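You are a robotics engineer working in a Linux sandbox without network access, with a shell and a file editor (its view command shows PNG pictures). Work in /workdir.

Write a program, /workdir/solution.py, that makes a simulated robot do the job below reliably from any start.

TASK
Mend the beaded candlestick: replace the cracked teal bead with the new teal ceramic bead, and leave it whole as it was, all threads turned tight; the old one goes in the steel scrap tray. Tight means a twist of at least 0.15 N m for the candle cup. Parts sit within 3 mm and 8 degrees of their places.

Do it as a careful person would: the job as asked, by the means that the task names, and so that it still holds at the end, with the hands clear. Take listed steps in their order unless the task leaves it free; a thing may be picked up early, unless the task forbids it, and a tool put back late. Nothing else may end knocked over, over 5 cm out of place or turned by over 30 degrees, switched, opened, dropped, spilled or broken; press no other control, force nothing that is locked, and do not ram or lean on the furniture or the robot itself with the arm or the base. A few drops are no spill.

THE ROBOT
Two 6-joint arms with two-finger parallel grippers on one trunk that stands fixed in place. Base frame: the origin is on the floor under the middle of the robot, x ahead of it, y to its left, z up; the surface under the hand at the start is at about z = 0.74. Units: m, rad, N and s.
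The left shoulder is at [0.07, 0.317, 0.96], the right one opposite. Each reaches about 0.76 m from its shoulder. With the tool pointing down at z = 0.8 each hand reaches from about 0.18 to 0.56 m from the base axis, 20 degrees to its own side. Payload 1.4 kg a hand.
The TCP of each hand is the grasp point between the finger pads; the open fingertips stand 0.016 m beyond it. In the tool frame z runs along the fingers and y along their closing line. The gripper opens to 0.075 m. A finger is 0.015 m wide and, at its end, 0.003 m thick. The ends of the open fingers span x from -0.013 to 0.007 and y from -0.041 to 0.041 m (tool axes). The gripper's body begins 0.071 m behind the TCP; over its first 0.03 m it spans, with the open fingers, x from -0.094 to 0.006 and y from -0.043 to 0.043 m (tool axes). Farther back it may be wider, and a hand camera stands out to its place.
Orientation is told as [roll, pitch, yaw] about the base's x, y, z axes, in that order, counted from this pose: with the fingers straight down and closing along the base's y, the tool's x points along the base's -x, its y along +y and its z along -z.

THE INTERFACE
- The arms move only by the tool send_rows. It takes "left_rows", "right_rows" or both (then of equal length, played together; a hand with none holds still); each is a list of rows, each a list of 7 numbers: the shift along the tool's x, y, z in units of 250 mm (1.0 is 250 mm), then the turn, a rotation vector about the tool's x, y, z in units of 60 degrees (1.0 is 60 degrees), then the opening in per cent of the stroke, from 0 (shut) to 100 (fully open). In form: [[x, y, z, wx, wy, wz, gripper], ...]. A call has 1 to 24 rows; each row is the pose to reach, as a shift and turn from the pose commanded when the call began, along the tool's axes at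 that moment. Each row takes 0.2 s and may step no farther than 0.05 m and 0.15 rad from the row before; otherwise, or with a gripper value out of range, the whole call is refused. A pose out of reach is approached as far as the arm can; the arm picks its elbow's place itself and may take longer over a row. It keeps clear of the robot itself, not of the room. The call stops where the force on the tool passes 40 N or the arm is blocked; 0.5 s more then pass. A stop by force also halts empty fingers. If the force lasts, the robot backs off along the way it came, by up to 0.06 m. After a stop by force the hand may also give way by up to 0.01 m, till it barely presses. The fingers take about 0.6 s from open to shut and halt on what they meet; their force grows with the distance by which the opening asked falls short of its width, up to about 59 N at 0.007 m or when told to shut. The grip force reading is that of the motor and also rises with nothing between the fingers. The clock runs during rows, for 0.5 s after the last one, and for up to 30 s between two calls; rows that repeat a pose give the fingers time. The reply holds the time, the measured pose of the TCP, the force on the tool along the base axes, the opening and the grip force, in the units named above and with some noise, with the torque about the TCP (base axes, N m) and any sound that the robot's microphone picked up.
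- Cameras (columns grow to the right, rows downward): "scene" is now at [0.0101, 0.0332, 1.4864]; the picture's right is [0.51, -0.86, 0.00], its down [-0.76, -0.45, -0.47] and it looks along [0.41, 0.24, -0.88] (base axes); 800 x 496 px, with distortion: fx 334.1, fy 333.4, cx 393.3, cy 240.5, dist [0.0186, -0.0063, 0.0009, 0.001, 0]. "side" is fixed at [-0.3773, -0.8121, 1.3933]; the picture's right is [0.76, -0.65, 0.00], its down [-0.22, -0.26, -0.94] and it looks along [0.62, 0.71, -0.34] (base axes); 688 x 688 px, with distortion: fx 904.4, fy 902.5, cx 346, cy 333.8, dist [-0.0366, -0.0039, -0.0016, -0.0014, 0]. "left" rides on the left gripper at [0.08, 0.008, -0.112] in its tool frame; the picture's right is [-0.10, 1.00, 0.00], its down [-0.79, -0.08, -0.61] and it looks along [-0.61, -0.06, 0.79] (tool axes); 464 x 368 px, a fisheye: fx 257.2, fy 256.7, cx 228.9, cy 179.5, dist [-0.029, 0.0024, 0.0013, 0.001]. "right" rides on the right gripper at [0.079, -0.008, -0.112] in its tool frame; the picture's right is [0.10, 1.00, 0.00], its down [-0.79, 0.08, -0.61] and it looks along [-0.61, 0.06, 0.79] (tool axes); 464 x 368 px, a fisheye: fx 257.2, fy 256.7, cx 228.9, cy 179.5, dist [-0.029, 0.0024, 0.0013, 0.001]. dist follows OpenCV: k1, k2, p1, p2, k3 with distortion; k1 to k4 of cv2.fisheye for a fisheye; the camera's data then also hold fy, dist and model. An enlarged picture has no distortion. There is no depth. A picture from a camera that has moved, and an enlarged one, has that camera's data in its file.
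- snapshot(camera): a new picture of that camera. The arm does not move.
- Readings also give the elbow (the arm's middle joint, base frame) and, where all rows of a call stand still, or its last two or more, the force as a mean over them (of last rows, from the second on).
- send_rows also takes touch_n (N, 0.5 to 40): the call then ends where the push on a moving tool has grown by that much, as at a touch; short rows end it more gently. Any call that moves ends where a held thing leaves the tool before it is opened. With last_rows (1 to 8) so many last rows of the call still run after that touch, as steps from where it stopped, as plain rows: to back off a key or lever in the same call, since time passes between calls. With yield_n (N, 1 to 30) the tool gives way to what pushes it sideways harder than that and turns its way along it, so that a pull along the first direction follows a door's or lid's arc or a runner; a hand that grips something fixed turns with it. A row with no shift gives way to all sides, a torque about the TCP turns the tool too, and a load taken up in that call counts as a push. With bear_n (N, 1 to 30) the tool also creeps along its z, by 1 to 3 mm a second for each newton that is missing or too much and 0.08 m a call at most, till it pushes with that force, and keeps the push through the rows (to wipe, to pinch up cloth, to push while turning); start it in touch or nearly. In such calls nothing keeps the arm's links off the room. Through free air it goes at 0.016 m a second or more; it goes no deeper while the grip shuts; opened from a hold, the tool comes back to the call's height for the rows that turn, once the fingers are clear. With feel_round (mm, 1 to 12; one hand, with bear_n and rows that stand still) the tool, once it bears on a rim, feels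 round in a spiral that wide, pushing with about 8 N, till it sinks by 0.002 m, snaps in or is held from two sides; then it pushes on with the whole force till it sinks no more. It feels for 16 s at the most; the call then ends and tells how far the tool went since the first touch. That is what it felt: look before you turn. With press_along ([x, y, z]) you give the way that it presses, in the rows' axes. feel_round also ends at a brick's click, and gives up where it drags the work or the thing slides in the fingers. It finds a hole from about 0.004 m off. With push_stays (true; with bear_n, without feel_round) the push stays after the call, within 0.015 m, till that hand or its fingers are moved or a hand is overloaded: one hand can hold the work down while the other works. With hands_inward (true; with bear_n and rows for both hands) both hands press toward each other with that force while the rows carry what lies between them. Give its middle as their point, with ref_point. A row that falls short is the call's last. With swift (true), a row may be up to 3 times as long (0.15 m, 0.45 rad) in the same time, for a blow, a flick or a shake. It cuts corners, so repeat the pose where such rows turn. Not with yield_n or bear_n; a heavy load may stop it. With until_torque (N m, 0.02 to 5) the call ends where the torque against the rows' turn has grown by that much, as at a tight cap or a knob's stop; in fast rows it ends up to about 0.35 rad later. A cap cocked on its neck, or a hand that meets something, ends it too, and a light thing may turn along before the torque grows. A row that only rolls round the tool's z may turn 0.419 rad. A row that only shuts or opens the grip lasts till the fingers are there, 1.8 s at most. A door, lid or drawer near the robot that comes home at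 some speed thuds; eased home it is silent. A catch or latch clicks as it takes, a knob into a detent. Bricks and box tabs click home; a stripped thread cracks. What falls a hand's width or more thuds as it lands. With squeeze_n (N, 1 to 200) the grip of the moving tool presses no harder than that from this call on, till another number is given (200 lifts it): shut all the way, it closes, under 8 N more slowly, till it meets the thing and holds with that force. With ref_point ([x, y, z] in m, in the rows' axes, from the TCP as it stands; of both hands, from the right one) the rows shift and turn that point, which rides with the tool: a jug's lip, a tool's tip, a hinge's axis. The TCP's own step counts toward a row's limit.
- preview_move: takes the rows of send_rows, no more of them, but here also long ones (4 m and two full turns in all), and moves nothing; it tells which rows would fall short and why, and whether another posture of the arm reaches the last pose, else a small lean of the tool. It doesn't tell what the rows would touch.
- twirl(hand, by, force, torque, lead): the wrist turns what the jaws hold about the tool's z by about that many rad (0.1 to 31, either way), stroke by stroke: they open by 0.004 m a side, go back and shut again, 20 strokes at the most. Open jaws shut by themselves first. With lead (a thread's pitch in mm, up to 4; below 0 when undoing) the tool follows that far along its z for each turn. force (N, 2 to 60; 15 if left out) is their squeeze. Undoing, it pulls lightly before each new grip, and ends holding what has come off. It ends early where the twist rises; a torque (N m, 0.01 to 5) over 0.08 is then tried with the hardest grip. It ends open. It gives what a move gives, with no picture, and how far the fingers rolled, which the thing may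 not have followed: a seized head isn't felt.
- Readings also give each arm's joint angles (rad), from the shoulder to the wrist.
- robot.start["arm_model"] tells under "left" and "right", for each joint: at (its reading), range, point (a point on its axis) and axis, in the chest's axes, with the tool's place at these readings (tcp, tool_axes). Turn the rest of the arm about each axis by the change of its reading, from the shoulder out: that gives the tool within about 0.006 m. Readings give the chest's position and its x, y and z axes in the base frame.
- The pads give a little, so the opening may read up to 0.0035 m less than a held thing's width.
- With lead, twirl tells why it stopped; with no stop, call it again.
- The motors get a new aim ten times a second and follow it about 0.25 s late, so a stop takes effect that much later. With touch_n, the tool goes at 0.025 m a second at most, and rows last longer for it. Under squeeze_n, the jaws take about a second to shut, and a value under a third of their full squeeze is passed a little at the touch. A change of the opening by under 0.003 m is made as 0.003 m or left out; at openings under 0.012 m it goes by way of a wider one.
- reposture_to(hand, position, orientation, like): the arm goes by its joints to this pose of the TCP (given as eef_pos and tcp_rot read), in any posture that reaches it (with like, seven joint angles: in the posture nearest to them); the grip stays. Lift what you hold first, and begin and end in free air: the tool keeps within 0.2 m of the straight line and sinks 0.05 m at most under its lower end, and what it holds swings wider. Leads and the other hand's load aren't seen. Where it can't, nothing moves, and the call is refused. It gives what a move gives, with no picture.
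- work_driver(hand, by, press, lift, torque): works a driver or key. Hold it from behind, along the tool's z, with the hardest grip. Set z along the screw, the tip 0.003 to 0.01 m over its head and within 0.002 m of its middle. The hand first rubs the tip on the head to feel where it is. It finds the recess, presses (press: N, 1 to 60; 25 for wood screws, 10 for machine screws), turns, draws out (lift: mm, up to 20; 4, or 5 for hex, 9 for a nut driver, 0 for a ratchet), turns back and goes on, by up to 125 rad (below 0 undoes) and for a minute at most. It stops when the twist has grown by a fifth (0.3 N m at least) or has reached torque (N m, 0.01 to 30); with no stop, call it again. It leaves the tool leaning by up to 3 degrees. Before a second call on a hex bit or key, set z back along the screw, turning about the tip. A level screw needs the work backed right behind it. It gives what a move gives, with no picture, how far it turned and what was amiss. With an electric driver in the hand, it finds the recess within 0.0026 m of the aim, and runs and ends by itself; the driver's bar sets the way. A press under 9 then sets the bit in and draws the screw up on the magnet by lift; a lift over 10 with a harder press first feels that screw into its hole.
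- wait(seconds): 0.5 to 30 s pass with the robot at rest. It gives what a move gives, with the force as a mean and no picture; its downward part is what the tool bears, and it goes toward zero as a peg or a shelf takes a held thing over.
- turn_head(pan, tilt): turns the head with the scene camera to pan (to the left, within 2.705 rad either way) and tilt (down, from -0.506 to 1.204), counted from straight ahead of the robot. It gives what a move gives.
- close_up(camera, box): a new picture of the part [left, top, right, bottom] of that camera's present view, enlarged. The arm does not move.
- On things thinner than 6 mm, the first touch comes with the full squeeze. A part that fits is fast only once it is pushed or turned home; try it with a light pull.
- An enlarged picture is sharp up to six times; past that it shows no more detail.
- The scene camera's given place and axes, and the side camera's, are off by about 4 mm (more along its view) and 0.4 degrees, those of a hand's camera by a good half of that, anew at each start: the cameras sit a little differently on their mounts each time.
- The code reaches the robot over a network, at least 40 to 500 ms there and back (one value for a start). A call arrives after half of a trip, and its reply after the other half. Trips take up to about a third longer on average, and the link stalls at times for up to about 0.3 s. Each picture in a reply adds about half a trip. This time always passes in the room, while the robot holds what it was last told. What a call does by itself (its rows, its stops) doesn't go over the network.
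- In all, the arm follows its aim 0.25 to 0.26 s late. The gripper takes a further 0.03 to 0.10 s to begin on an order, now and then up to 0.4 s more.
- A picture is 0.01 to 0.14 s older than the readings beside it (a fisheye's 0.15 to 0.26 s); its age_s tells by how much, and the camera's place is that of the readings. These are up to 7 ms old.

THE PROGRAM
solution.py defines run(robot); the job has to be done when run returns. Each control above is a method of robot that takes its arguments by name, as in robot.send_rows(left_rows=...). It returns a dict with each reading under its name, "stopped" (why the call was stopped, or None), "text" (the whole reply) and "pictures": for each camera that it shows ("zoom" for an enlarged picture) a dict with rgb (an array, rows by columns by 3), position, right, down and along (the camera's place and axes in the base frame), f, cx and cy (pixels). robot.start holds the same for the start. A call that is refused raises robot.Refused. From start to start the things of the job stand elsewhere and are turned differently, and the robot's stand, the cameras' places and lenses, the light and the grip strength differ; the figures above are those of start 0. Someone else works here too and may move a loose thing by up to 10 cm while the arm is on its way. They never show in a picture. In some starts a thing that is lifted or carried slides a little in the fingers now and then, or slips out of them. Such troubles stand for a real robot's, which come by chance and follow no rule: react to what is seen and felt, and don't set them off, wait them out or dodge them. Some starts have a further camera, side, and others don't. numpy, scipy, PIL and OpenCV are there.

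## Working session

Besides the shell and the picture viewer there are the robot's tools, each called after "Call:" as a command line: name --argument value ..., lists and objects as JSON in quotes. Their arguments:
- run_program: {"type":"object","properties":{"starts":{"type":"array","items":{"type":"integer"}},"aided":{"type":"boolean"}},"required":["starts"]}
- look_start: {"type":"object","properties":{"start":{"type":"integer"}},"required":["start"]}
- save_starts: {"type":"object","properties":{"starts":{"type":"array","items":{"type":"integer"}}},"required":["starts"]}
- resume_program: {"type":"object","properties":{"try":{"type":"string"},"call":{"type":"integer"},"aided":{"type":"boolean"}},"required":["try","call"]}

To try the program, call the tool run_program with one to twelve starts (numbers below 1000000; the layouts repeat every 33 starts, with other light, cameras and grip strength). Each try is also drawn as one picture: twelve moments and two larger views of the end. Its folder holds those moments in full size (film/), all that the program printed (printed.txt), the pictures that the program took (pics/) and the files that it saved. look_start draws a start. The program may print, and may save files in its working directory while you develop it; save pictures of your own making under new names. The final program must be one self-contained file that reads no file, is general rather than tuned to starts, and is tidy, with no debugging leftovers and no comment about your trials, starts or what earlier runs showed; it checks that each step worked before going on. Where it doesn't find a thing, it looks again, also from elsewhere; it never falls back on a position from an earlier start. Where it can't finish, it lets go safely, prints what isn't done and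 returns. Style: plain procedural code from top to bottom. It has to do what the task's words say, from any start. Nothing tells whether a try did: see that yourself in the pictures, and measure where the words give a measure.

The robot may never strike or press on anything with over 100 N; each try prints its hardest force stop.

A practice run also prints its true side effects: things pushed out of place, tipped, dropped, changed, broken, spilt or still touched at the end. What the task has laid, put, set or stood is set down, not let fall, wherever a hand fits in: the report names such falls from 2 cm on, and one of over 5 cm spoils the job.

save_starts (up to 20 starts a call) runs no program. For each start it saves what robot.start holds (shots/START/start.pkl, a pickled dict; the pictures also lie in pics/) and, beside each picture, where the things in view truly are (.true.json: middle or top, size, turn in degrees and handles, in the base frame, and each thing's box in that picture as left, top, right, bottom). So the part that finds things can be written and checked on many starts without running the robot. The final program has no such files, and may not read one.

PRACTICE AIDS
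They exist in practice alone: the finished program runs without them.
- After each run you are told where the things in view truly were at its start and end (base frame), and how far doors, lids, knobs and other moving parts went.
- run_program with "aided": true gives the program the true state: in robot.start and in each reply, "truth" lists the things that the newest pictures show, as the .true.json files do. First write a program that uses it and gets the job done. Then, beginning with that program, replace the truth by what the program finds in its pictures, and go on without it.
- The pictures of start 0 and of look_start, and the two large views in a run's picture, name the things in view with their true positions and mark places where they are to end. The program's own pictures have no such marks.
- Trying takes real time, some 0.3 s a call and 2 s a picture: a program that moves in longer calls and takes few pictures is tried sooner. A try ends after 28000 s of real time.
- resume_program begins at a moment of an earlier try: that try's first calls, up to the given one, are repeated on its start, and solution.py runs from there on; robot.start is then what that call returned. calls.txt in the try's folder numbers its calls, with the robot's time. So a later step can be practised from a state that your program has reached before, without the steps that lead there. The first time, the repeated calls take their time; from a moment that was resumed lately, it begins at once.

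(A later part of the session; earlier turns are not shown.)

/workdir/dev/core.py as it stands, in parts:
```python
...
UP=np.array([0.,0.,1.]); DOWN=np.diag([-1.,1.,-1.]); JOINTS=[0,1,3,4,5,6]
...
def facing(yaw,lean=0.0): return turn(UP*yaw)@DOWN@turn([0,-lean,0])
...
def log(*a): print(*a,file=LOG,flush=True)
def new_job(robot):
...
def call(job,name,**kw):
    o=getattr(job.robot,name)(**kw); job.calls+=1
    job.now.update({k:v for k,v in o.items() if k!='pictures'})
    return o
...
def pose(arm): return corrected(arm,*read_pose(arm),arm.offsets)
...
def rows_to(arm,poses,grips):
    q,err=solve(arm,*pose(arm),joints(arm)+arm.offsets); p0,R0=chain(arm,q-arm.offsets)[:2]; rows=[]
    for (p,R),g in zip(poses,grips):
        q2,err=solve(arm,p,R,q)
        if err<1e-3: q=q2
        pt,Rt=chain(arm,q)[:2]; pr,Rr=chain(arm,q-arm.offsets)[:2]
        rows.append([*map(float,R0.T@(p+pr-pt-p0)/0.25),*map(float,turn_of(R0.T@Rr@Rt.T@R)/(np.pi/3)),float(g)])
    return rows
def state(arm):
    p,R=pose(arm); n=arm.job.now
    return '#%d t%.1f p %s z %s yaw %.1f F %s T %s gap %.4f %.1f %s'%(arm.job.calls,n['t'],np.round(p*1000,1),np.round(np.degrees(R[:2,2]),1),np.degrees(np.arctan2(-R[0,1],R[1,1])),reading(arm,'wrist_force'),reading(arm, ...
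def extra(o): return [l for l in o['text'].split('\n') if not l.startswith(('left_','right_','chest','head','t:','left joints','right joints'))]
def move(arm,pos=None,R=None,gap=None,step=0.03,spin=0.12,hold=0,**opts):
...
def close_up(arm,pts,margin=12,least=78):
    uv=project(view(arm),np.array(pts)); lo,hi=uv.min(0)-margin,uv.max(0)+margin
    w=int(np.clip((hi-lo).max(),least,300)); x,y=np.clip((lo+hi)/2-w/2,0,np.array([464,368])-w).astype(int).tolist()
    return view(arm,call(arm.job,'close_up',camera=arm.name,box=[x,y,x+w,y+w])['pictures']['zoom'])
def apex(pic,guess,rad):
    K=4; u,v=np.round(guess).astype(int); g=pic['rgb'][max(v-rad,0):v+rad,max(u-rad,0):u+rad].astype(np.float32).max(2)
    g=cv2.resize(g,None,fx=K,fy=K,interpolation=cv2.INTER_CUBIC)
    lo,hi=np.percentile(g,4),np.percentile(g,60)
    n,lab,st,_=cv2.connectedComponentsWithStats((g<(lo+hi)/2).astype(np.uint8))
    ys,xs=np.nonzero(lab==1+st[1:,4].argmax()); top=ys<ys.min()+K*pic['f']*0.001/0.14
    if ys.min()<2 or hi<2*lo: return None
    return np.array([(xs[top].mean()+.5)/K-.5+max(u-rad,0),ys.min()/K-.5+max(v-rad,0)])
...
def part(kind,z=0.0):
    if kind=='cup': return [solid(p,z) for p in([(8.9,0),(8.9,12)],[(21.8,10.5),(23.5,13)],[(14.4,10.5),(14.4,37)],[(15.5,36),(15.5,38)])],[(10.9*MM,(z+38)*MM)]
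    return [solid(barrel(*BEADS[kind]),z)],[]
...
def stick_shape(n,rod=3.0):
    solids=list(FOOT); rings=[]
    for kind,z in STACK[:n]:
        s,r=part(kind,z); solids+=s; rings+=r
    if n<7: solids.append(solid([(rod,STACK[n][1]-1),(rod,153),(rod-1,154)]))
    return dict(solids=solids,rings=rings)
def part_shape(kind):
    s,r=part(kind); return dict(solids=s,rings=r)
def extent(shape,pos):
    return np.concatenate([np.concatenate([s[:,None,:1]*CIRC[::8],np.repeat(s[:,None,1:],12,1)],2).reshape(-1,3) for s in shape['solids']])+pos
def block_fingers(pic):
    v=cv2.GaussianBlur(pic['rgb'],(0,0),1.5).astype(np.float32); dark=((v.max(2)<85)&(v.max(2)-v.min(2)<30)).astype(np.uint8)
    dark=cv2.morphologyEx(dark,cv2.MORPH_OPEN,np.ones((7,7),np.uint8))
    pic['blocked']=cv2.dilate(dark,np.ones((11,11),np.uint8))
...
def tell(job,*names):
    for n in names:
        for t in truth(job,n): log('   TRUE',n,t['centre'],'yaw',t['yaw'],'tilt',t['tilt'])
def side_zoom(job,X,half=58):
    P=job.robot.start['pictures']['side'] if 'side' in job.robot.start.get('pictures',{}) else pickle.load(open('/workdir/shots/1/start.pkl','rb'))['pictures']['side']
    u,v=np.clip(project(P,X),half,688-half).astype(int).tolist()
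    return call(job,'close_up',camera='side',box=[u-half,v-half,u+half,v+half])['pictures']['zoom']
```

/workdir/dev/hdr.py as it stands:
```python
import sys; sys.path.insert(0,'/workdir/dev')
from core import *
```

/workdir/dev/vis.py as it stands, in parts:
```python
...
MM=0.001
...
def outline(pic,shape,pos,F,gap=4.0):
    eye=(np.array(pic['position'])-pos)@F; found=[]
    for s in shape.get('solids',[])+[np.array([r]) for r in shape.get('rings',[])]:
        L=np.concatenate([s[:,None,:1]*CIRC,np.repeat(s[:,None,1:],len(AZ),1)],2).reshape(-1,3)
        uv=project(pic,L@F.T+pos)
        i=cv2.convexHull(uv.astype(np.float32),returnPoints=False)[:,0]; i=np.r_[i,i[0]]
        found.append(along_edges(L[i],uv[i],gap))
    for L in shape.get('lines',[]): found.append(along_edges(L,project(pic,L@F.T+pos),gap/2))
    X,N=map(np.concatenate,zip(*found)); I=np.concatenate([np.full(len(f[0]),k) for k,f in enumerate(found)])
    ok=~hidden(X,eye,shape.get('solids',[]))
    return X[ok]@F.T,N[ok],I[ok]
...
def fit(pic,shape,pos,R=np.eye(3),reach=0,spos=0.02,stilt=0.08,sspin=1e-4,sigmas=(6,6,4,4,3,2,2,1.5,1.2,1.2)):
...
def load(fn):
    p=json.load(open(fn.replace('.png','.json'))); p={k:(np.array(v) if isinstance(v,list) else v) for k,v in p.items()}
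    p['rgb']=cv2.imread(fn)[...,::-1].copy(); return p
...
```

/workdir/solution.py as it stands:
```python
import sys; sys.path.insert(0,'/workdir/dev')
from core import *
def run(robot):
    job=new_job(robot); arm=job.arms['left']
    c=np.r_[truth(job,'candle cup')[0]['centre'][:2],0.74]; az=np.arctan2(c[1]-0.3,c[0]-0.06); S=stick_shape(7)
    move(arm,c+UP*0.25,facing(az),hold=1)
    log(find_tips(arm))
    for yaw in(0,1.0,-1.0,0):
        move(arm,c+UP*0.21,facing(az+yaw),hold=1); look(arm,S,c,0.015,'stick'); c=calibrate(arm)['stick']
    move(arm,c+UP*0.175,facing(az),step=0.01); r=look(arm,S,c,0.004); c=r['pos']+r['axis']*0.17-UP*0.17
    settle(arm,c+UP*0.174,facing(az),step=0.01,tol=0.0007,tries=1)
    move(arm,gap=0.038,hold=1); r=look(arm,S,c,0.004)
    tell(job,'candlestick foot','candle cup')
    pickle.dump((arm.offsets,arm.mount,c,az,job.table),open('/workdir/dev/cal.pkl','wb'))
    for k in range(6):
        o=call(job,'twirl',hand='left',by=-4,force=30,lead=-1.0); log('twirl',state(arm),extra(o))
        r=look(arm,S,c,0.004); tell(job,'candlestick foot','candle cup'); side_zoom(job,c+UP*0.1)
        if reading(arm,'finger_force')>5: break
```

```bash
cd /workdir; cat $(ls -d runs/*|tail -1)/log.txt
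```

```text
  move l #1 t1.6 p [382.  230.8 990.3] z [ 0.2 -0. ] yaw -11.9 F [-2.5  0.6 -0.7] T [ 0.   -0.02  0.01] gap 0.0751 0.0  
tips [ 1.85 -5.18 -3.11] 0.90
True
  move l #3 t3.0 p [381.2 231.5 950.3] z [-0.1  0. ] yaw -12.2 F [ 0.7 -1.3  0.2] T [0.04 0.02 0.01] gap 0.0751 0.1  
look [379.9 225.7 742.4] [-0.21 -0.16] score 0.71
calib [ 0.   -0.01 -0.    0.18 -0.26 -0.  ] [-1.8  5.   3.1] [-0.06  0.01 -0.04] [0.7396 0.3811 0.2291] rms 0.45
  move l #5 t5.9 p [381.2 228.7 948.5] z [-0.2 -0. ] yaw 44.9 F [ 2.1 -0.7 -0.2] T [-0.02 -0.02 -0.01] gap 0.0751 0.0  
look [381.8 229.6 739.3] [-0.1   0.06] score 0.65
calib [-0.   -0.03  0.    0.26 -0.29 -0.62] [-1.7  4.9  3.1] [-0.11 -0.04 -0.04] [0.7396 0.3807 0.2298] rms 0.44
  move l #7 t10.4 p [380.8 229.7 949.4] z [-0.1 -0.1] yaw -69.1 F [ 3.1 -1.9  0.4] T [ 0.05 -0.02  0.01] gap 0.0751 0.1  
look [382.6 229.5 740. ] [-0.11  0.  ] score 0.69
calib [-0.   -0.03  0.03  0.3  -0.28  0.35] [-1.7  4.9  3.2] [-0.06 -0.07 -0.04] [0.7396 0.3809 0.2293] rms 0.49
  move l #9 t13.4 p [381.3 228.7 950.7] z [ 0.2 -0.2] yaw -12.1 F [0.  0.5 0.3] T [-0.03 -0.02 -0.03] gap 0.0751 0.0  
look [380.3 229.6 739.6] [0.04 0.03] score 0.70
calib [-0.   -0.04  0.05  0.29 -0.27  0.39] [-1.7  4.9  3.2] [-0.07 -0.08 -0.04] [0.7396 0.3807 0.2294] rms 0.48
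  move l #11 t15.2 p [380.  229.5 915.3] z [-0.1  0.3] yaw -12.0 F [-0.1  0.3  1.4] T [-0.01  0.03  0.  ] gap 0.0751 0.0  
look [380.4 229.4 738.6] [ 0.06 -0.1 ] score 0.69
  move l #13 t16.4 p [381.1 229.8 911.9] z [0.  0.1] yaw -12.3 F [ 2.3 -0.8  0.6] T [0.07 0.02 0.02] gap 0.0751 0.1  
  move l #14 t17.2 p [380.5 229.3 911.5] z [-0.1  0.3] yaw -12.3 F [-0.3  0.3 -0.6] T [-0.01 -0.04 -0.02] gap 0.0751 0.0  
  move l #15 t18.4 p [380.6 229.6 912.2] z [-0.  -0.1] yaw -12.2 F [ 0.4 -0.9  0.3] T [0.01 0.   0.03] gap 0.0380 0.0  
look [380.9 229.4 739.4] [0.01 0.  ] score 0.68
   TRUE candlestick foot [0.382, 0.231, 0.817] yaw -13.0 tilt 0
   TRUE candle cup [0.382, 0.231, 0.902] yaw -13.0 tilt 0
twirl #17 t49.4 p [380.6 227.8 913.2] z [-0.7 -0.3] yaw 37.8 F [0.  0.4 1.5] T [0.   0.   0.01] gap 0.0751 0.1  ['fingers rolled: -3.997', 'strokes: 3']
look [380.4 227.6 739.8] [-0.02  0.1 ] score 0.67
   TRUE candlestick foot [0.382, 0.231, 0.817] yaw -13.0 tilt 0
   TRUE candle cup [0.382, 0.231, 0.902] yaw -172.0 tilt 0
twirl #20 t82.0 p [381.2 227.8 913.8] z [-0.1 -1. ] yaw 85.0 F [-0.2  0.6  0.2] T [-0.01 -0.04  0.02] gap 0.0455 0.0  ['fingers rolled: -3.997', 'strokes: 3']
look [381.4 227.4 740.5] [-0.11  0.06] score 0.64
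   TRUE candlestick foot [0.382, 0.23, 0.817] yaw -13.0 tilt 0
   TRUE candle cup [0.382, 0.23, 0.903] yaw 43.0 tilt 0
twirl #23 t160.1 p [381.5 229.2 911.3] z [-0.9 -1.2] yaw 26.4 F [ 0.9 -0.5  0.1] T [0.02 0.03 0.02] gap 0.0751 0.0  ['fingers rolled: -3.997', 'strokes: 5']
look [380.1 228.2 741. ] [0.1 0.1] score 0.64
   TRUE candlestick foot [0.382, 0.23, 0.817] yaw -13.0 tilt 0
   TRUE candle cup [0.382, 0.23, 0.904] yaw -98.0 tilt 0
twirl #26 t222.5 p [380.  226.6 912.3] z [-1.4 -1.9] yaw 72.0 F [-0.5  0.1  0.7] T [-0.03  0.01 -0.04] gap 0.0745 0.0  ['fingers rolled: -3.997', 'strokes: 3']
look [381.1 228.1 741.4] [-0.02  0.1 ] score 0.61
   TRUE candlestick foot [0.382, 0.23, 0.817] yaw -12.0 tilt 0
   TRUE candle cup [0.382, 0.23, 0.904] yaw 104.0 tilt 0
twirl #29 t282.0 p [381.3 228.2 910.7] z [-1.6 -1.8] yaw 3.1 F [2.1 0.2 1. ] T [ 0.    0.   -0.01] gap 0.0751 0.1  ['fingers rolled: -3.997', 'strokes: 3']
look [379.5 227.6 742.5] [ 0.16 -0.06] score 0.59
   TRUE candlestick foot [0.382, 0.229, 0.817] yaw -11.0 tilt 0
   TRUE candle cup [0.382, 0.229, 0.905] yaw -25.0 tilt 0
twirl #32 t317.0 p [380.8 227.  912.4] z [-1.7 -1.7] yaw 50.9 F [ 1.4  0.  -0.1] T [ 0.03  0.02 -0.01] gap 0.0748 0.0  ['fingers rolled: -3.997', 'strokes: 3']
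look [380.  226.3 742.9] [0.05 0.16] score 0.54
   TRUE candlestick foot [0.382, 0.229, 0.817] yaw -11.0 tilt 0
   TRUE candle cup [0.382, 0.229, 0.905] yaw -165.0 tilt 0
```

```bash
cd /workdir/dev
cat >> core.py <<'E'
def yaw_of(R): return np.arctan2(-R[0,1],R[1,1])
def play(arm,path,grips,**opts):
    o=call(arm.job,'send_rows',**{arm.name+'_rows':rows_to(arm,path,grips)},**opts); arm.grip=grips[-1]
    log('  play',arm.name[0],state(arm),extra(o) or ''); return o
def swing(arm,pos,yaw,rise=0.0,spin=0.14,**opts):
    y0=yaw_of(pose(arm)[1]); n=int(np.clip(np.ceil(abs(yaw-y0)/spin),1,24))
    return play(arm,[(pos+UP*rise*k/n,facing(y0+(yaw-y0)*k/n)) for k in range(1,n+1)],[arm.grip]*n,**opts)
def shape_with_cup(h):
    S=stick_shape(6); s,r=part('cup',h/MM); return dict(solids=S['solids']+s,rings=r)
def look_cup(arm,c,h):
    S=shape_with_cup(h); pic=close_up(arm,extent(S,c)); block_fingers(pic)
    s,rg=part('cup',h/MM)
    a=fit(pic,dict(solids=stick_shape(6)['solids'],hiders=s),c,UP,0.005*pic['f']/0.25,stilt=0.01)
    b=fit(pic,part_shape('cup'),a['pos']+a['axis']*h,a['axis'],0.005*pic['f']/0.14,stilt=0.01)
    d=a['R'].T@(b['pos']-a['pos'])
    log('look_cup foot',np.round(a['pos']*1000,1),np.round(np.degrees(a['axis'][:2]),2),'%.2f'%a['score'],'cup',np.round(d*1000,2),np.round(np.degrees(b['axis'][:2]),2),'%.2f'%b['score'])
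    return a,b,d[2]
E
sed -i "s/ok=~hidden(X,eye,shape.get('solids',\[\]))/ok=~hidden(X,eye,shape.get('solids',[])+shape.get('hiders',[]))/" vis.py
cat > e6.py <<'E'
import time
def run(robot):
    job=new_job(robot); arm=job.arms['left']
    arm.offsets,arm.mount,c,az,job.table=pickle.load(open('/workdir/dev/cal.pkl','rb')); arm.grip=50
    h=0.143; A=1.5; t0=time.time(); total=0
    for k in range(30):
        swing(arm,c+UP*(h+0.031),az-A)
        a,b,h=look_cup(arm,c,h); c=b['pos']-UP*h
        move(arm,c+UP*(h+0.031),facing(az-A),gap=0,squeeze_n=30)
        swing(arm,c+UP*(h+0.031),az+A,rise=0.0005); total+=2*A
        if k>=6:
            p,R=pose(arm); move(arm,p+UP*0.003,R); a,b,h2=look_cup(arm,c,h+0.002)
            tell(job,'candlestick foot','candle cup'); log('turns %.2f real %.0f'%(total/2/np.pi,time.time()-t0))
            if h2-h>0.002: break
            move(arm,p,R)
        move(arm,gap=0.038)
    side_zoom(job,c+UP*0.12)
    pickle.dump((arm.offsets,arm.mount,c,az,job.table),open('/workdir/dev/cal2.pkl','wb'))
E
cat hdr.py e6.py > ../solution.py
```

```text
(no output)
```

Call:
resume_program --try "008_start1" --call 16 --aided true

```text
start 1: the program ran to its end; ended at 206 s after 93 calls; force stops 0; side effects: w stick cup is still touched; picture: runs/009_start1/film.png
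truly, at the start (base frame, m): candlestick foot middle [0.382, 0.231, 0.817], turned -13.0 degrees; blue ceramic bead middle [0.382, 0.231, 0.774], turned -13.0 degrees; brass spacer middle [0.382, 0.231, 0.793], turned -13.0 degrees; teal ceramic bead middle [0.53, 0.34, 0.755], turned -110.0 degrees; brass spacer middle [0.382, 0.231, 0.836], turned -13.0 degrees; red melon bead middle [0.382, 0.231, 0.853], turned -13.0 degrees; white ceramic bead middle [0.382, 0.231, 0.874], turned -13.0 degrees; candle cup middle [0.382, 0.231, 0.902], turned -13.0 degrees; cracked teal bead middle [0.382, 0.231, 0.814], turned -13.0 degrees; w scrap tray top [0.49, 0.0, 0.744], turned -90.0 degrees; steel scrap tray middle [0.49, 0.0, 0.75], turned -90.0 degrees
truly, at the end (base frame, m): candlestick foot middle [0.384, 0.223, 0.817], turned 148.0 degrees; blue ceramic bead middle [0.384, 0.223, 0.774], turned 148.0 degrees; brass spacer middle [0.384, 0.223, 0.793], turned 148.0 degrees; teal ceramic bead middle [0.53, 0.34, 0.755], turned -110.0 degrees; brass spacer middle [0.384, 0.223, 0.836], turned 148.0 degrees; red melon bead middle [0.384, 0.223, 0.853], turned 148.0 degrees; white ceramic bead middle [0.384, 0.223, 0.874], turned 148.0 degrees; candle cup middle [0.383, 0.223, 0.911], turned 179.0 degrees; cracked teal bead middle [0.384, 0.223, 0.814], turned 148.0 degrees; w scrap tray top [0.49, 0.0, 0.744], turned -90.0 degrees; steel scrap tray middle [0.49, 0.0, 0.75], turned -90.0 degrees; leaflet middle [0.759, 0.291, 0.873], turned -73.0 degrees
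```

```bash
cd /workdir; L=$(ls -d runs/*|tail -1)/log.txt; head -12 $L; echo ...; grep "TRUE\|turns" $L | paste - - - | sed 's/TRUE candle//g' | head -30; tail -8 $L
```

```text
  play l #1 t21.2 p [380.9 229.7 912.9] z [-0.1 -0. ] yaw -97.9 F [ 3.5 -2.4  0.2] T [0.07 0.02 0.03] gap 0.0380 0.1  
look_cup foot [382.1 227.3 740.1] [-0.2   0.28] 0.70 cup [ -0.17   0.02 142.88] [-0.17  0.27] 0.66
  move l #3 t22.9 p [381.5 228.4 913.5] z [-0.1  0.2] yaw -97.9 F [ 0.   0.7 -0.7] T [-0.03 -0.01  0.01] gap 0.0287 26.7  
  play l #4 t27.8 p [380.9 225.7 914.1] z [ 0.1 -0.6] yaw 73.5 F [ 4.1 -2.8 -0.4] T [ 0.11  0.22 -0.06] gap 0.0287 26.9  
  move l #5 t28.8 p [380.9 225.8 914.5] z [ 0.2 -0.4] yaw 73.8 F [-1.3  0.1 -0.7] T [ 0.   -0.02  0.01] gap 0.0377 0.1  
  play l #6 t33.8 p [381.3 229.  914.6] z [-0.2  0.2] yaw -97.8 F [ 3.3 -0.3  0. ] T [0.02 0.   0.  ] gap 0.0377 0.0  
look_cup foot [381.4 225.2 740.5] [-0.15 -0.07] 0.69 cup [ -0.12  -0.11 143.16] [-0.12 -0.1 ] 0.65
  move l #8 t35.4 p [381.3 225.4 914.1] z [0.1 0.1] yaw -98.4 F [-2.1  2.5 -0.3] T [-0.11 -0.16 -0.04] gap 0.0284 29.1  
  play l #9 t40.4 p [380.6 224.2 914.5] z [-0.2 -0.2] yaw 73.4 F [-2.3  0.1 -0.1] T [ 0.07 -0.16 -0.02] gap 0.0284 28.9  
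  move l #10 t41.4 p [380.9 223.8 914.8] z [ 0.1 -0.1] yaw 73.8 F [ 2.2 -0.5 -0.7] T [-0.01 -0.02 -0.02] gap 0.0383 0.1  
  play l #11 t46.5 p [381.1 225.3 914.9] z [-0.2  0. ] yaw -97.7 F [ 1.3 -0.3  0.9] T [ 0.01 -0.01  0.04] gap 0.0383 0.2  
look_cup foot [381.  224.5 739.7] [-0.04 -0.01] 0.68 cup [ -0.03  -0.11 143.65] [ 0.03 -0.04] 0.65
...
   stick foot [0.382, 0.224, 0.817] yaw -4.0 tilt 0	    cup [0.382, 0.224, 0.905] yaw 96.0 tilt 0	turns 3.34 real 126
   stick foot [0.382, 0.224, 0.817] yaw -5.0 tilt 0	    cup [0.383, 0.224, 0.906] yaw -93.0 tilt 0	turns 3.82 real 146
   stick foot [0.382, 0.225, 0.817] yaw -5.0 tilt 0	    cup [0.382, 0.225, 0.906] yaw 79.0 tilt 0	turns 4.30 real 164
   stick foot [0.382, 0.225, 0.817] yaw -5.0 tilt 0	    cup [0.383, 0.224, 0.907] yaw -114.0 tilt 0	turns 4.77 real 182
   stick foot [0.382, 0.225, 0.817] yaw -5.0 tilt 0	    cup [0.382, 0.225, 0.907] yaw 58.0 tilt 0	turns 5.25 real 200
   stick foot [0.382, 0.224, 0.817] yaw -4.0 tilt 0	    cup [0.382, 0.224, 0.908] yaw -131.0 tilt 0	turns 5.73 real 217
   stick foot [0.382, 0.224, 0.817] yaw -4.0 tilt 0	    cup [0.382, 0.225, 0.908] yaw 39.0 tilt 0	turns 6.21 real 234
   stick foot [0.384, 0.223, 0.817] yaw 148.0 tilt 0	    cup [0.383, 0.223, 0.911] yaw 179.0 tilt 0	turns 6.68 real 259
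look_cup foot [381.5 222.1 740.2] [-0.15 -0.01] 0.67 cup [ -0.13  -0.19 148.66] [-0.11 -0.03] 0.63
  move l #89 t199.5 p [381.1 221.8 919.5] z [0.2 0.1] yaw -98.2 F [-2.   3.   0.1] T [-0.08 -0.11  0.01] gap 0.0290 28.5  
  play l #90 t204.5 p [382.9 222.8 919.4] z [0.5 0.6] yaw 73.0 F [-0.8  1.3  0.3] T [-0.15 -0.12 -0.09] gap 0.0284 29.6  
  move l #91 t205.2 p [381.9 222.4 922.8] z [0.2 0.4] yaw 73.4 F [ 0.1 -0.3 -1.6] T [ 0.05 -0.06 -0.01] gap 0.0284 29.7  
look_cup foot [381.6 220.4 740. ] [0.1  0.15] 0.68 cup [ -0.48  -0.12 152.13] [0.1  0.08] 0.67
   TRUE candlestick foot [0.384, 0.223, 0.817] yaw 148.0 tilt 0
   TRUE candle cup [0.383, 0.223, 0.911] yaw 179.0 tilt 0
turns 6.68 real 259
```

```bash
cd /workdir; ls; ls dev runs; wc -l dev/*.py
```

```text
dev
pics
runs
shots
solution.py
start0
dev:
P1.pkl
__pycache__
c.png
cal.pkl
cal2.pkl
core.py
e1.py
e2.py
e3.py
e4.py
e5.py
e6.py
fit2.pkl
fit4.pkl
fit6.pkl
hdr.py
lib0.py
m.png
m0.png
m1.png
m2.png
mont.py
shapes.py
summ.py
summ.txt
summ2.py
t1.py
t10.py
t2.py
t3.py
t4.py
t4b.py
t5.py
t6.py
t7.py
t8.py
t9.py
vis.py

runs:
003_start1
004_start0
005_start2
005_start4
005_start6
006_start22
007_start1
008_start1
009_start1
  186 dev/core.py
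   24 dev/e1.py
   25 dev/e2.py
   19 dev/e3.py
   17 dev/e4.py
   16 dev/e5.py
   18 dev/e6.py
    2 dev/hdr.py
   49 dev/lib0.py
   14 dev/mont.py
   12 dev/shapes.py
   10 dev/summ.py
   12 dev/summ2.py
    8 dev/t1.py
    7 dev/t10.py
   49 dev/t2.py
   15 dev/t3.py
   39 dev/t4.py
   50 dev/t4b.py
    9 dev/t5.py
    9 dev/t6.py
   41 dev/t7.py
    8 dev/t8.py
   19 dev/t9.py
  130 dev/vis.py
  788 total
```

```bash
cd /workdir; cat dev/vis.py
```

```text
import numpy as np, cv2, json
from scipy.spatial.transform import Rotation as Rot
MM=0.001
def barrel(r,h,p=3.0,q=3.0):
    a=np.linspace(-np.pi/2,np.pi/2,25)
    return np.c_[r*np.abs(np.cos(a))**(2/p), h/2+h/2*np.sign(a)*np.abs(np.sin(a))**(2/q)]
def solid(profile,z=0.0): return (np.array(profile,float)+[0,z])*MM
def cam_axes(pic): return np.array([pic['right'],pic['down'],pic['along']],float)
def project(pic,X):
    x=(np.asarray(X,float)-pic['position'])@cam_axes(pic).T
    if pic.get('model')=='fisheye':
        r=np.hypot(x[...,0],x[...,1])+1e-12; t=np.arctan2(r,x[...,2]); k=pic['dist']
        u=x[...,:2]*(t*(1+k[0]*t**2+k[1]*t**4+k[2]*t**6+k[3]*t**8)/r)[...,None]
    else:
        u=x[...,:2]/x[...,2:]
        if 'dist' in pic:
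            k=pic['dist']; r2=(u**2).sum(-1); a,b=u[...,0],u[...,1]; g=1+k[0]*r2+k[1]*r2**2+k[4]*r2**3
            u=np.stack([a*g+2*k[2]*a*b+k[3]*(r2+2*a*a),b*g+k[2]*(r2+2*b*b)+2*k[3]*a*b],-1)
    return u*[pic['f'],pic.get('fy',pic['f'])]+[pic['cx'],pic['cy']]
def frame(axis):
    z=axis/np.linalg.norm(axis); x=np.cross([0,1,0] if abs(z[1])<0.9 else [1,0,0],z); x/=np.linalg.norm(x)
    return np.c_[x,np.cross(z,x),z]
AZ=np.linspace(0,2*np.pi,96,endpoint=False); CIRC=np.c_[np.cos(AZ),np.sin(AZ)]
def hidden(X,eye,solids):
    d=eye-X; d/=np.linalg.norm(d,axis=1)[:,None]
    P=X[:,None]+d[:,None]*np.r_[np.arange(1,30,1.0),np.arange(30,170,2.0)][:,None]*MM
    r=np.hypot(P[...,0],P[...,1]); out=np.zeros(len(X),bool)
    for s in solids:
        out|=(r<np.interp(P[...,2],s[:,1],s[:,0],left=0,right=0)-0.25*MM).any(1)
    return out
def along_edges(L,uv,gap):
    e=np.diff(uv,axis=0); l=np.linalg.norm(e,axis=1)+1e-9; c=np.r_[0,np.cumsum(l)]
    t=np.arange(min(gap,c[-1])/2,c[-1]-1e-3,max(gap,c[-1]/200)); j=np.searchsorted(c,t,side='right')-1
    w=((t-c[j])/l[j])[:,None]
    return L[j]*(1-w)+L[j+1]*w,np.c_[e[j,1],-e[j,0]]/l[j,None]
def outline(pic,shape,pos,F,gap=4.0):
    eye=(np.array(pic['position'])-pos)@F; found=[]
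    for s in shape.get('solids',[])+[np.array([r]) for r in shape.get('rings',[])]:
        L=np.concatenate([s[:,None,:1]*CIRC,np.repeat(s[:,None,1:],len(AZ),1)],2).reshape(-1,3)
        uv=project(pic,L@F.T+pos)
        i=cv2.convexHull(uv.astype(np.float32),returnPoints=False)[:,0]; i=np.r_[i,i[0]]
        found.append(along_edges(L[i],uv[i],gap))
    for L in shape.get('lines',[]): found.append(along_edges(L,project(pic,L@F.T+pos),gap/2))
    X,N=map(np.concatenate,zip(*found)); I=np.concatenate([np.full(len(f[0]),k) for k,f in enumerate(found)])
    ok=~hidden(X,eye,shape.get('solids',[])+shape.get('hiders',[]))
    return X[ok]@F.T,N[ok],I[ok]
def gradients(pic,blur=1.0):
    key=('grad',blur)
    if key not in pic:
        lab=cv2.cvtColor(pic['rgb'].astype(np.float32)/255,cv2.COLOR_RGB2Lab)
        lab=cv2.GaussianBlur(lab,(0,0),blur)
        pic[key]=(cv2.Sobel(lab,cv2.CV_32F,1,0,scale=1/8),cv2.Sobel(lab,cv2.CV_32F,0,1,scale=1/8))
    return pic[key]
def sample(img,uv):
    return cv2.remap(img,uv[...,0].astype(np.float32),uv[...,1].astype(np.float32),cv2.INTER_LINEAR)
def usable(pic,uv):
    h,w=pic['rgb'].shape[:2]
    ok=(uv[:,0]>3)&(uv[:,0]<w-4)&(uv[:,1]>3)&(uv[:,1]<h-4)
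    if 'blocked' in pic: ok&=sample(pic['blocked'],uv[None])[0]==0
    return ok
def edge_offsets(pic,uv,N,sigma):
    gx,gy=gradients(pic)
    s=np.arange(-np.ceil(2.5*sigma)-1,np.ceil(2.5*sigma)+1.1,0.5)
    P=uv[:,None]+N[:,None]*s[:,None]; T=np.c_[-N[:,1],N[:,0]][:,None]
    ax=sum(sample(gx,P+k*T) for k in (-1.5,0,1.5))/3; ay=sum(sample(gy,P+k*T) for k in (-1.5,0,1.5))/3
    gn=((ax*N[:,None,None,0]+ay*N[:,None,None,1])**2).sum(-1); gt=((ay*N[:,None,None,0]-ax*N[:,None,None,1])**2).sum(-1)
    g=np.sqrt(np.maximum(gn-3*gt,0))
    peak=np.zeros_like(g,bool); peak[:,1:-1]=(g[:,1:-1]>=g[:,:-2])&(g[:,1:-1]>g[:,2:])
    val=peak*g/(g+1.5)*np.exp(-0.5*(s/sigma)**2)
    j=np.clip(val.argmax(1),1,len(s)-2); i=np.arange(len(uv))
    a,b,c=g[i,j-1],g[i,j],g[i,j+1]
    return s[j]+0.5*np.clip(0.5*(a-c)/np.minimum(a-2*b+c,-1e-6),-1,1), val[i,j]
def match_shift(pic,uv,N,reach,blur=2.0):
    gx,gy=gradients(pic,1.5)
    xx,yy,xy=(gx*gx).sum(-1),(gy*gy).sum(-1),(gx*gy).sum(-1); n=xx+yy+1.0
    if 'blocked' in pic: n=n+1e6*pic['blocked']
    A=cv2.GaussianBlur(np.dstack([(xx-yy)/n,2*xy/n]),(0,0),blur)
    R=int(reach); A=np.pad(A,((2*R,2*R),(2*R,2*R),(0,0))); h,w=pic['rgb'].shape[:2]
    S=np.zeros((2*R+1,2*R+1),np.float32)
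    for (u,v),(a,b) in zip(np.round(uv).astype(int),N):
        if -R<=u<w+R and -R<=v<h+R:
            S+=A[v+R:v+3*R+1,u+R:u+3*R+1]@np.float32([a*a-b*b,2*a*b])
    j,i=np.unravel_index(S.argmax(),S.shape)
    return np.array([i-R,j-R],float),S.max()/len(uv)
def fit(pic,shape,pos,R=np.eye(3),reach=0,spos=0.02,stilt=0.08,sspin=1e-4,sigmas=(6,6,4,4,3,2,2,1.5,1.2,1.2)):
    pos=np.array(pos,float); C=cam_axes(pic); R=np.array(R,float)
    if R.ndim==1: R=frame(R)
    p0,R0=pos.copy(),R
    if reach:
        X,N,_=outline(pic,shape,pos,R); d,_=match_shift(pic,project(pic,X+pos),N,reach)
        pos+=C[:2].T@d*((X.mean(0)+pos-pic['position'])@C[2])/pic['f']
    W=np.diag(1/np.r_[np.broadcast_to(spos,3),stilt,stilt,sspin]**2)
    for sg in sigmas:
        X,N,I=outline(pic,shape,pos,R); uv=project(pic,X+pos); ok=usable(pic,uv)
        X,N,uv,I=X[ok],N[ok],uv[ok],I[ok]
        if len(X)<10: return dict(pos=pos,R=R,axis=R[:,2],score=0.0,seen=0.0,uv=uv,w=np.zeros(len(uv)))
        d,w=edge_offsets(pic,uv,N,sg); e=1e-5
        J=np.stack([((project(pic,X+pos+e*m)-uv)*N).sum(1)/e for m in (*np.eye(3),*[np.cross(a,X) for a in R.T])],1)
        r0=np.r_[p0-pos,Rot.from_matrix(R.T@R0).as_rotvec()]; step=np.zeros(6)
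        for _ in range(4):
            k=w/(1+((d-J@step)/(0.6*sg))**2)/(10*sg)
            H=J.T@(J*k[:,None])+W; step=np.linalg.solve(H,J.T@(k*d)+W@r0)
        pos+=step[:3]; R=R@Rot.from_rotvec(step[3:]).as_matrix()
    return dict(pos=pos,R=R,axis=R[:,2],score=float(w.mean()),seen=float(ok.mean()),uv=uv,d=d-J@step,w=w,I=I,N=N,X=X,sd=np.sqrt(np.diag(np.linalg.inv(H))))
def load(fn):
    p=json.load(open(fn.replace('.png','.json'))); p={k:(np.array(v) if isinstance(v,list) else v) for k,v in p.items()}
    p['rgb']=cv2.imread(fn)[...,::-1].copy(); return p
def draw(pic,res,scale=2):
    im=cv2.resize(pic['rgb'],None,fx=scale,fy=scale,interpolation=cv2.INTER_CUBIC)
    for r in (res if isinstance(res,list) else [res]):
        if r is None: continue
        for (u,v),w in zip(r['uv'],r['w']):
            cv2.circle(im,(int(((u+.5)*scale-.5)*16),int(((v+.5)*scale-.5)*16)),16,(0,255,0) if w>0.25 else (255,0,255),-1,cv2.LINE_AA,4)
    return im
def show(ims,cols=3,fn='/workdir/dev/m.png'):
    H=max(i.shape[0] for i in ims); W=max(i.shape[1] for i in ims); rows=(len(ims)+cols-1)//cols
    m=np.zeros((H*rows,W*min(cols,len(ims)),3),np.uint8)
    for k,i in enumerate(ims): m[k//cols*H:k//cols*H+i.shape[0],k%cols*W:k%cols*W+i.shape[1]]=i
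    cv2.imwrite(fn,m[...,::-1])
def rays(pic,uv):
    u=(np.asarray(uv,float)-[pic['cx'],pic['cy']])/[pic['f'],pic.get('fy',pic['f'])]
    if pic.get('model')=='fisheye':
        d=np.linalg.norm(u,axis=-1)+1e-12; t=d.copy(); k=pic['dist']
        for _ in range(6): t=d/(1+k[0]*t**2+k[1]*t**4+k[2]*t**6+k[3]*t**8)
        x=np.concatenate([u*(np.sin(t)/d)[...,None],np.cos(t)[...,None]],-1)
    else:
        if 'dist' in pic:
            u=cv2.undistortPoints(u.reshape(-1,1,2),np.eye(3),np.asarray(pic['dist'],float)).reshape(u.shape)
        x=np.concatenate([u,np.ones_like(u[...,:1])],-1)
    x=x@cam_axes(pic); return x/np.linalg.norm(x,axis=-1,keepdims=True)
```

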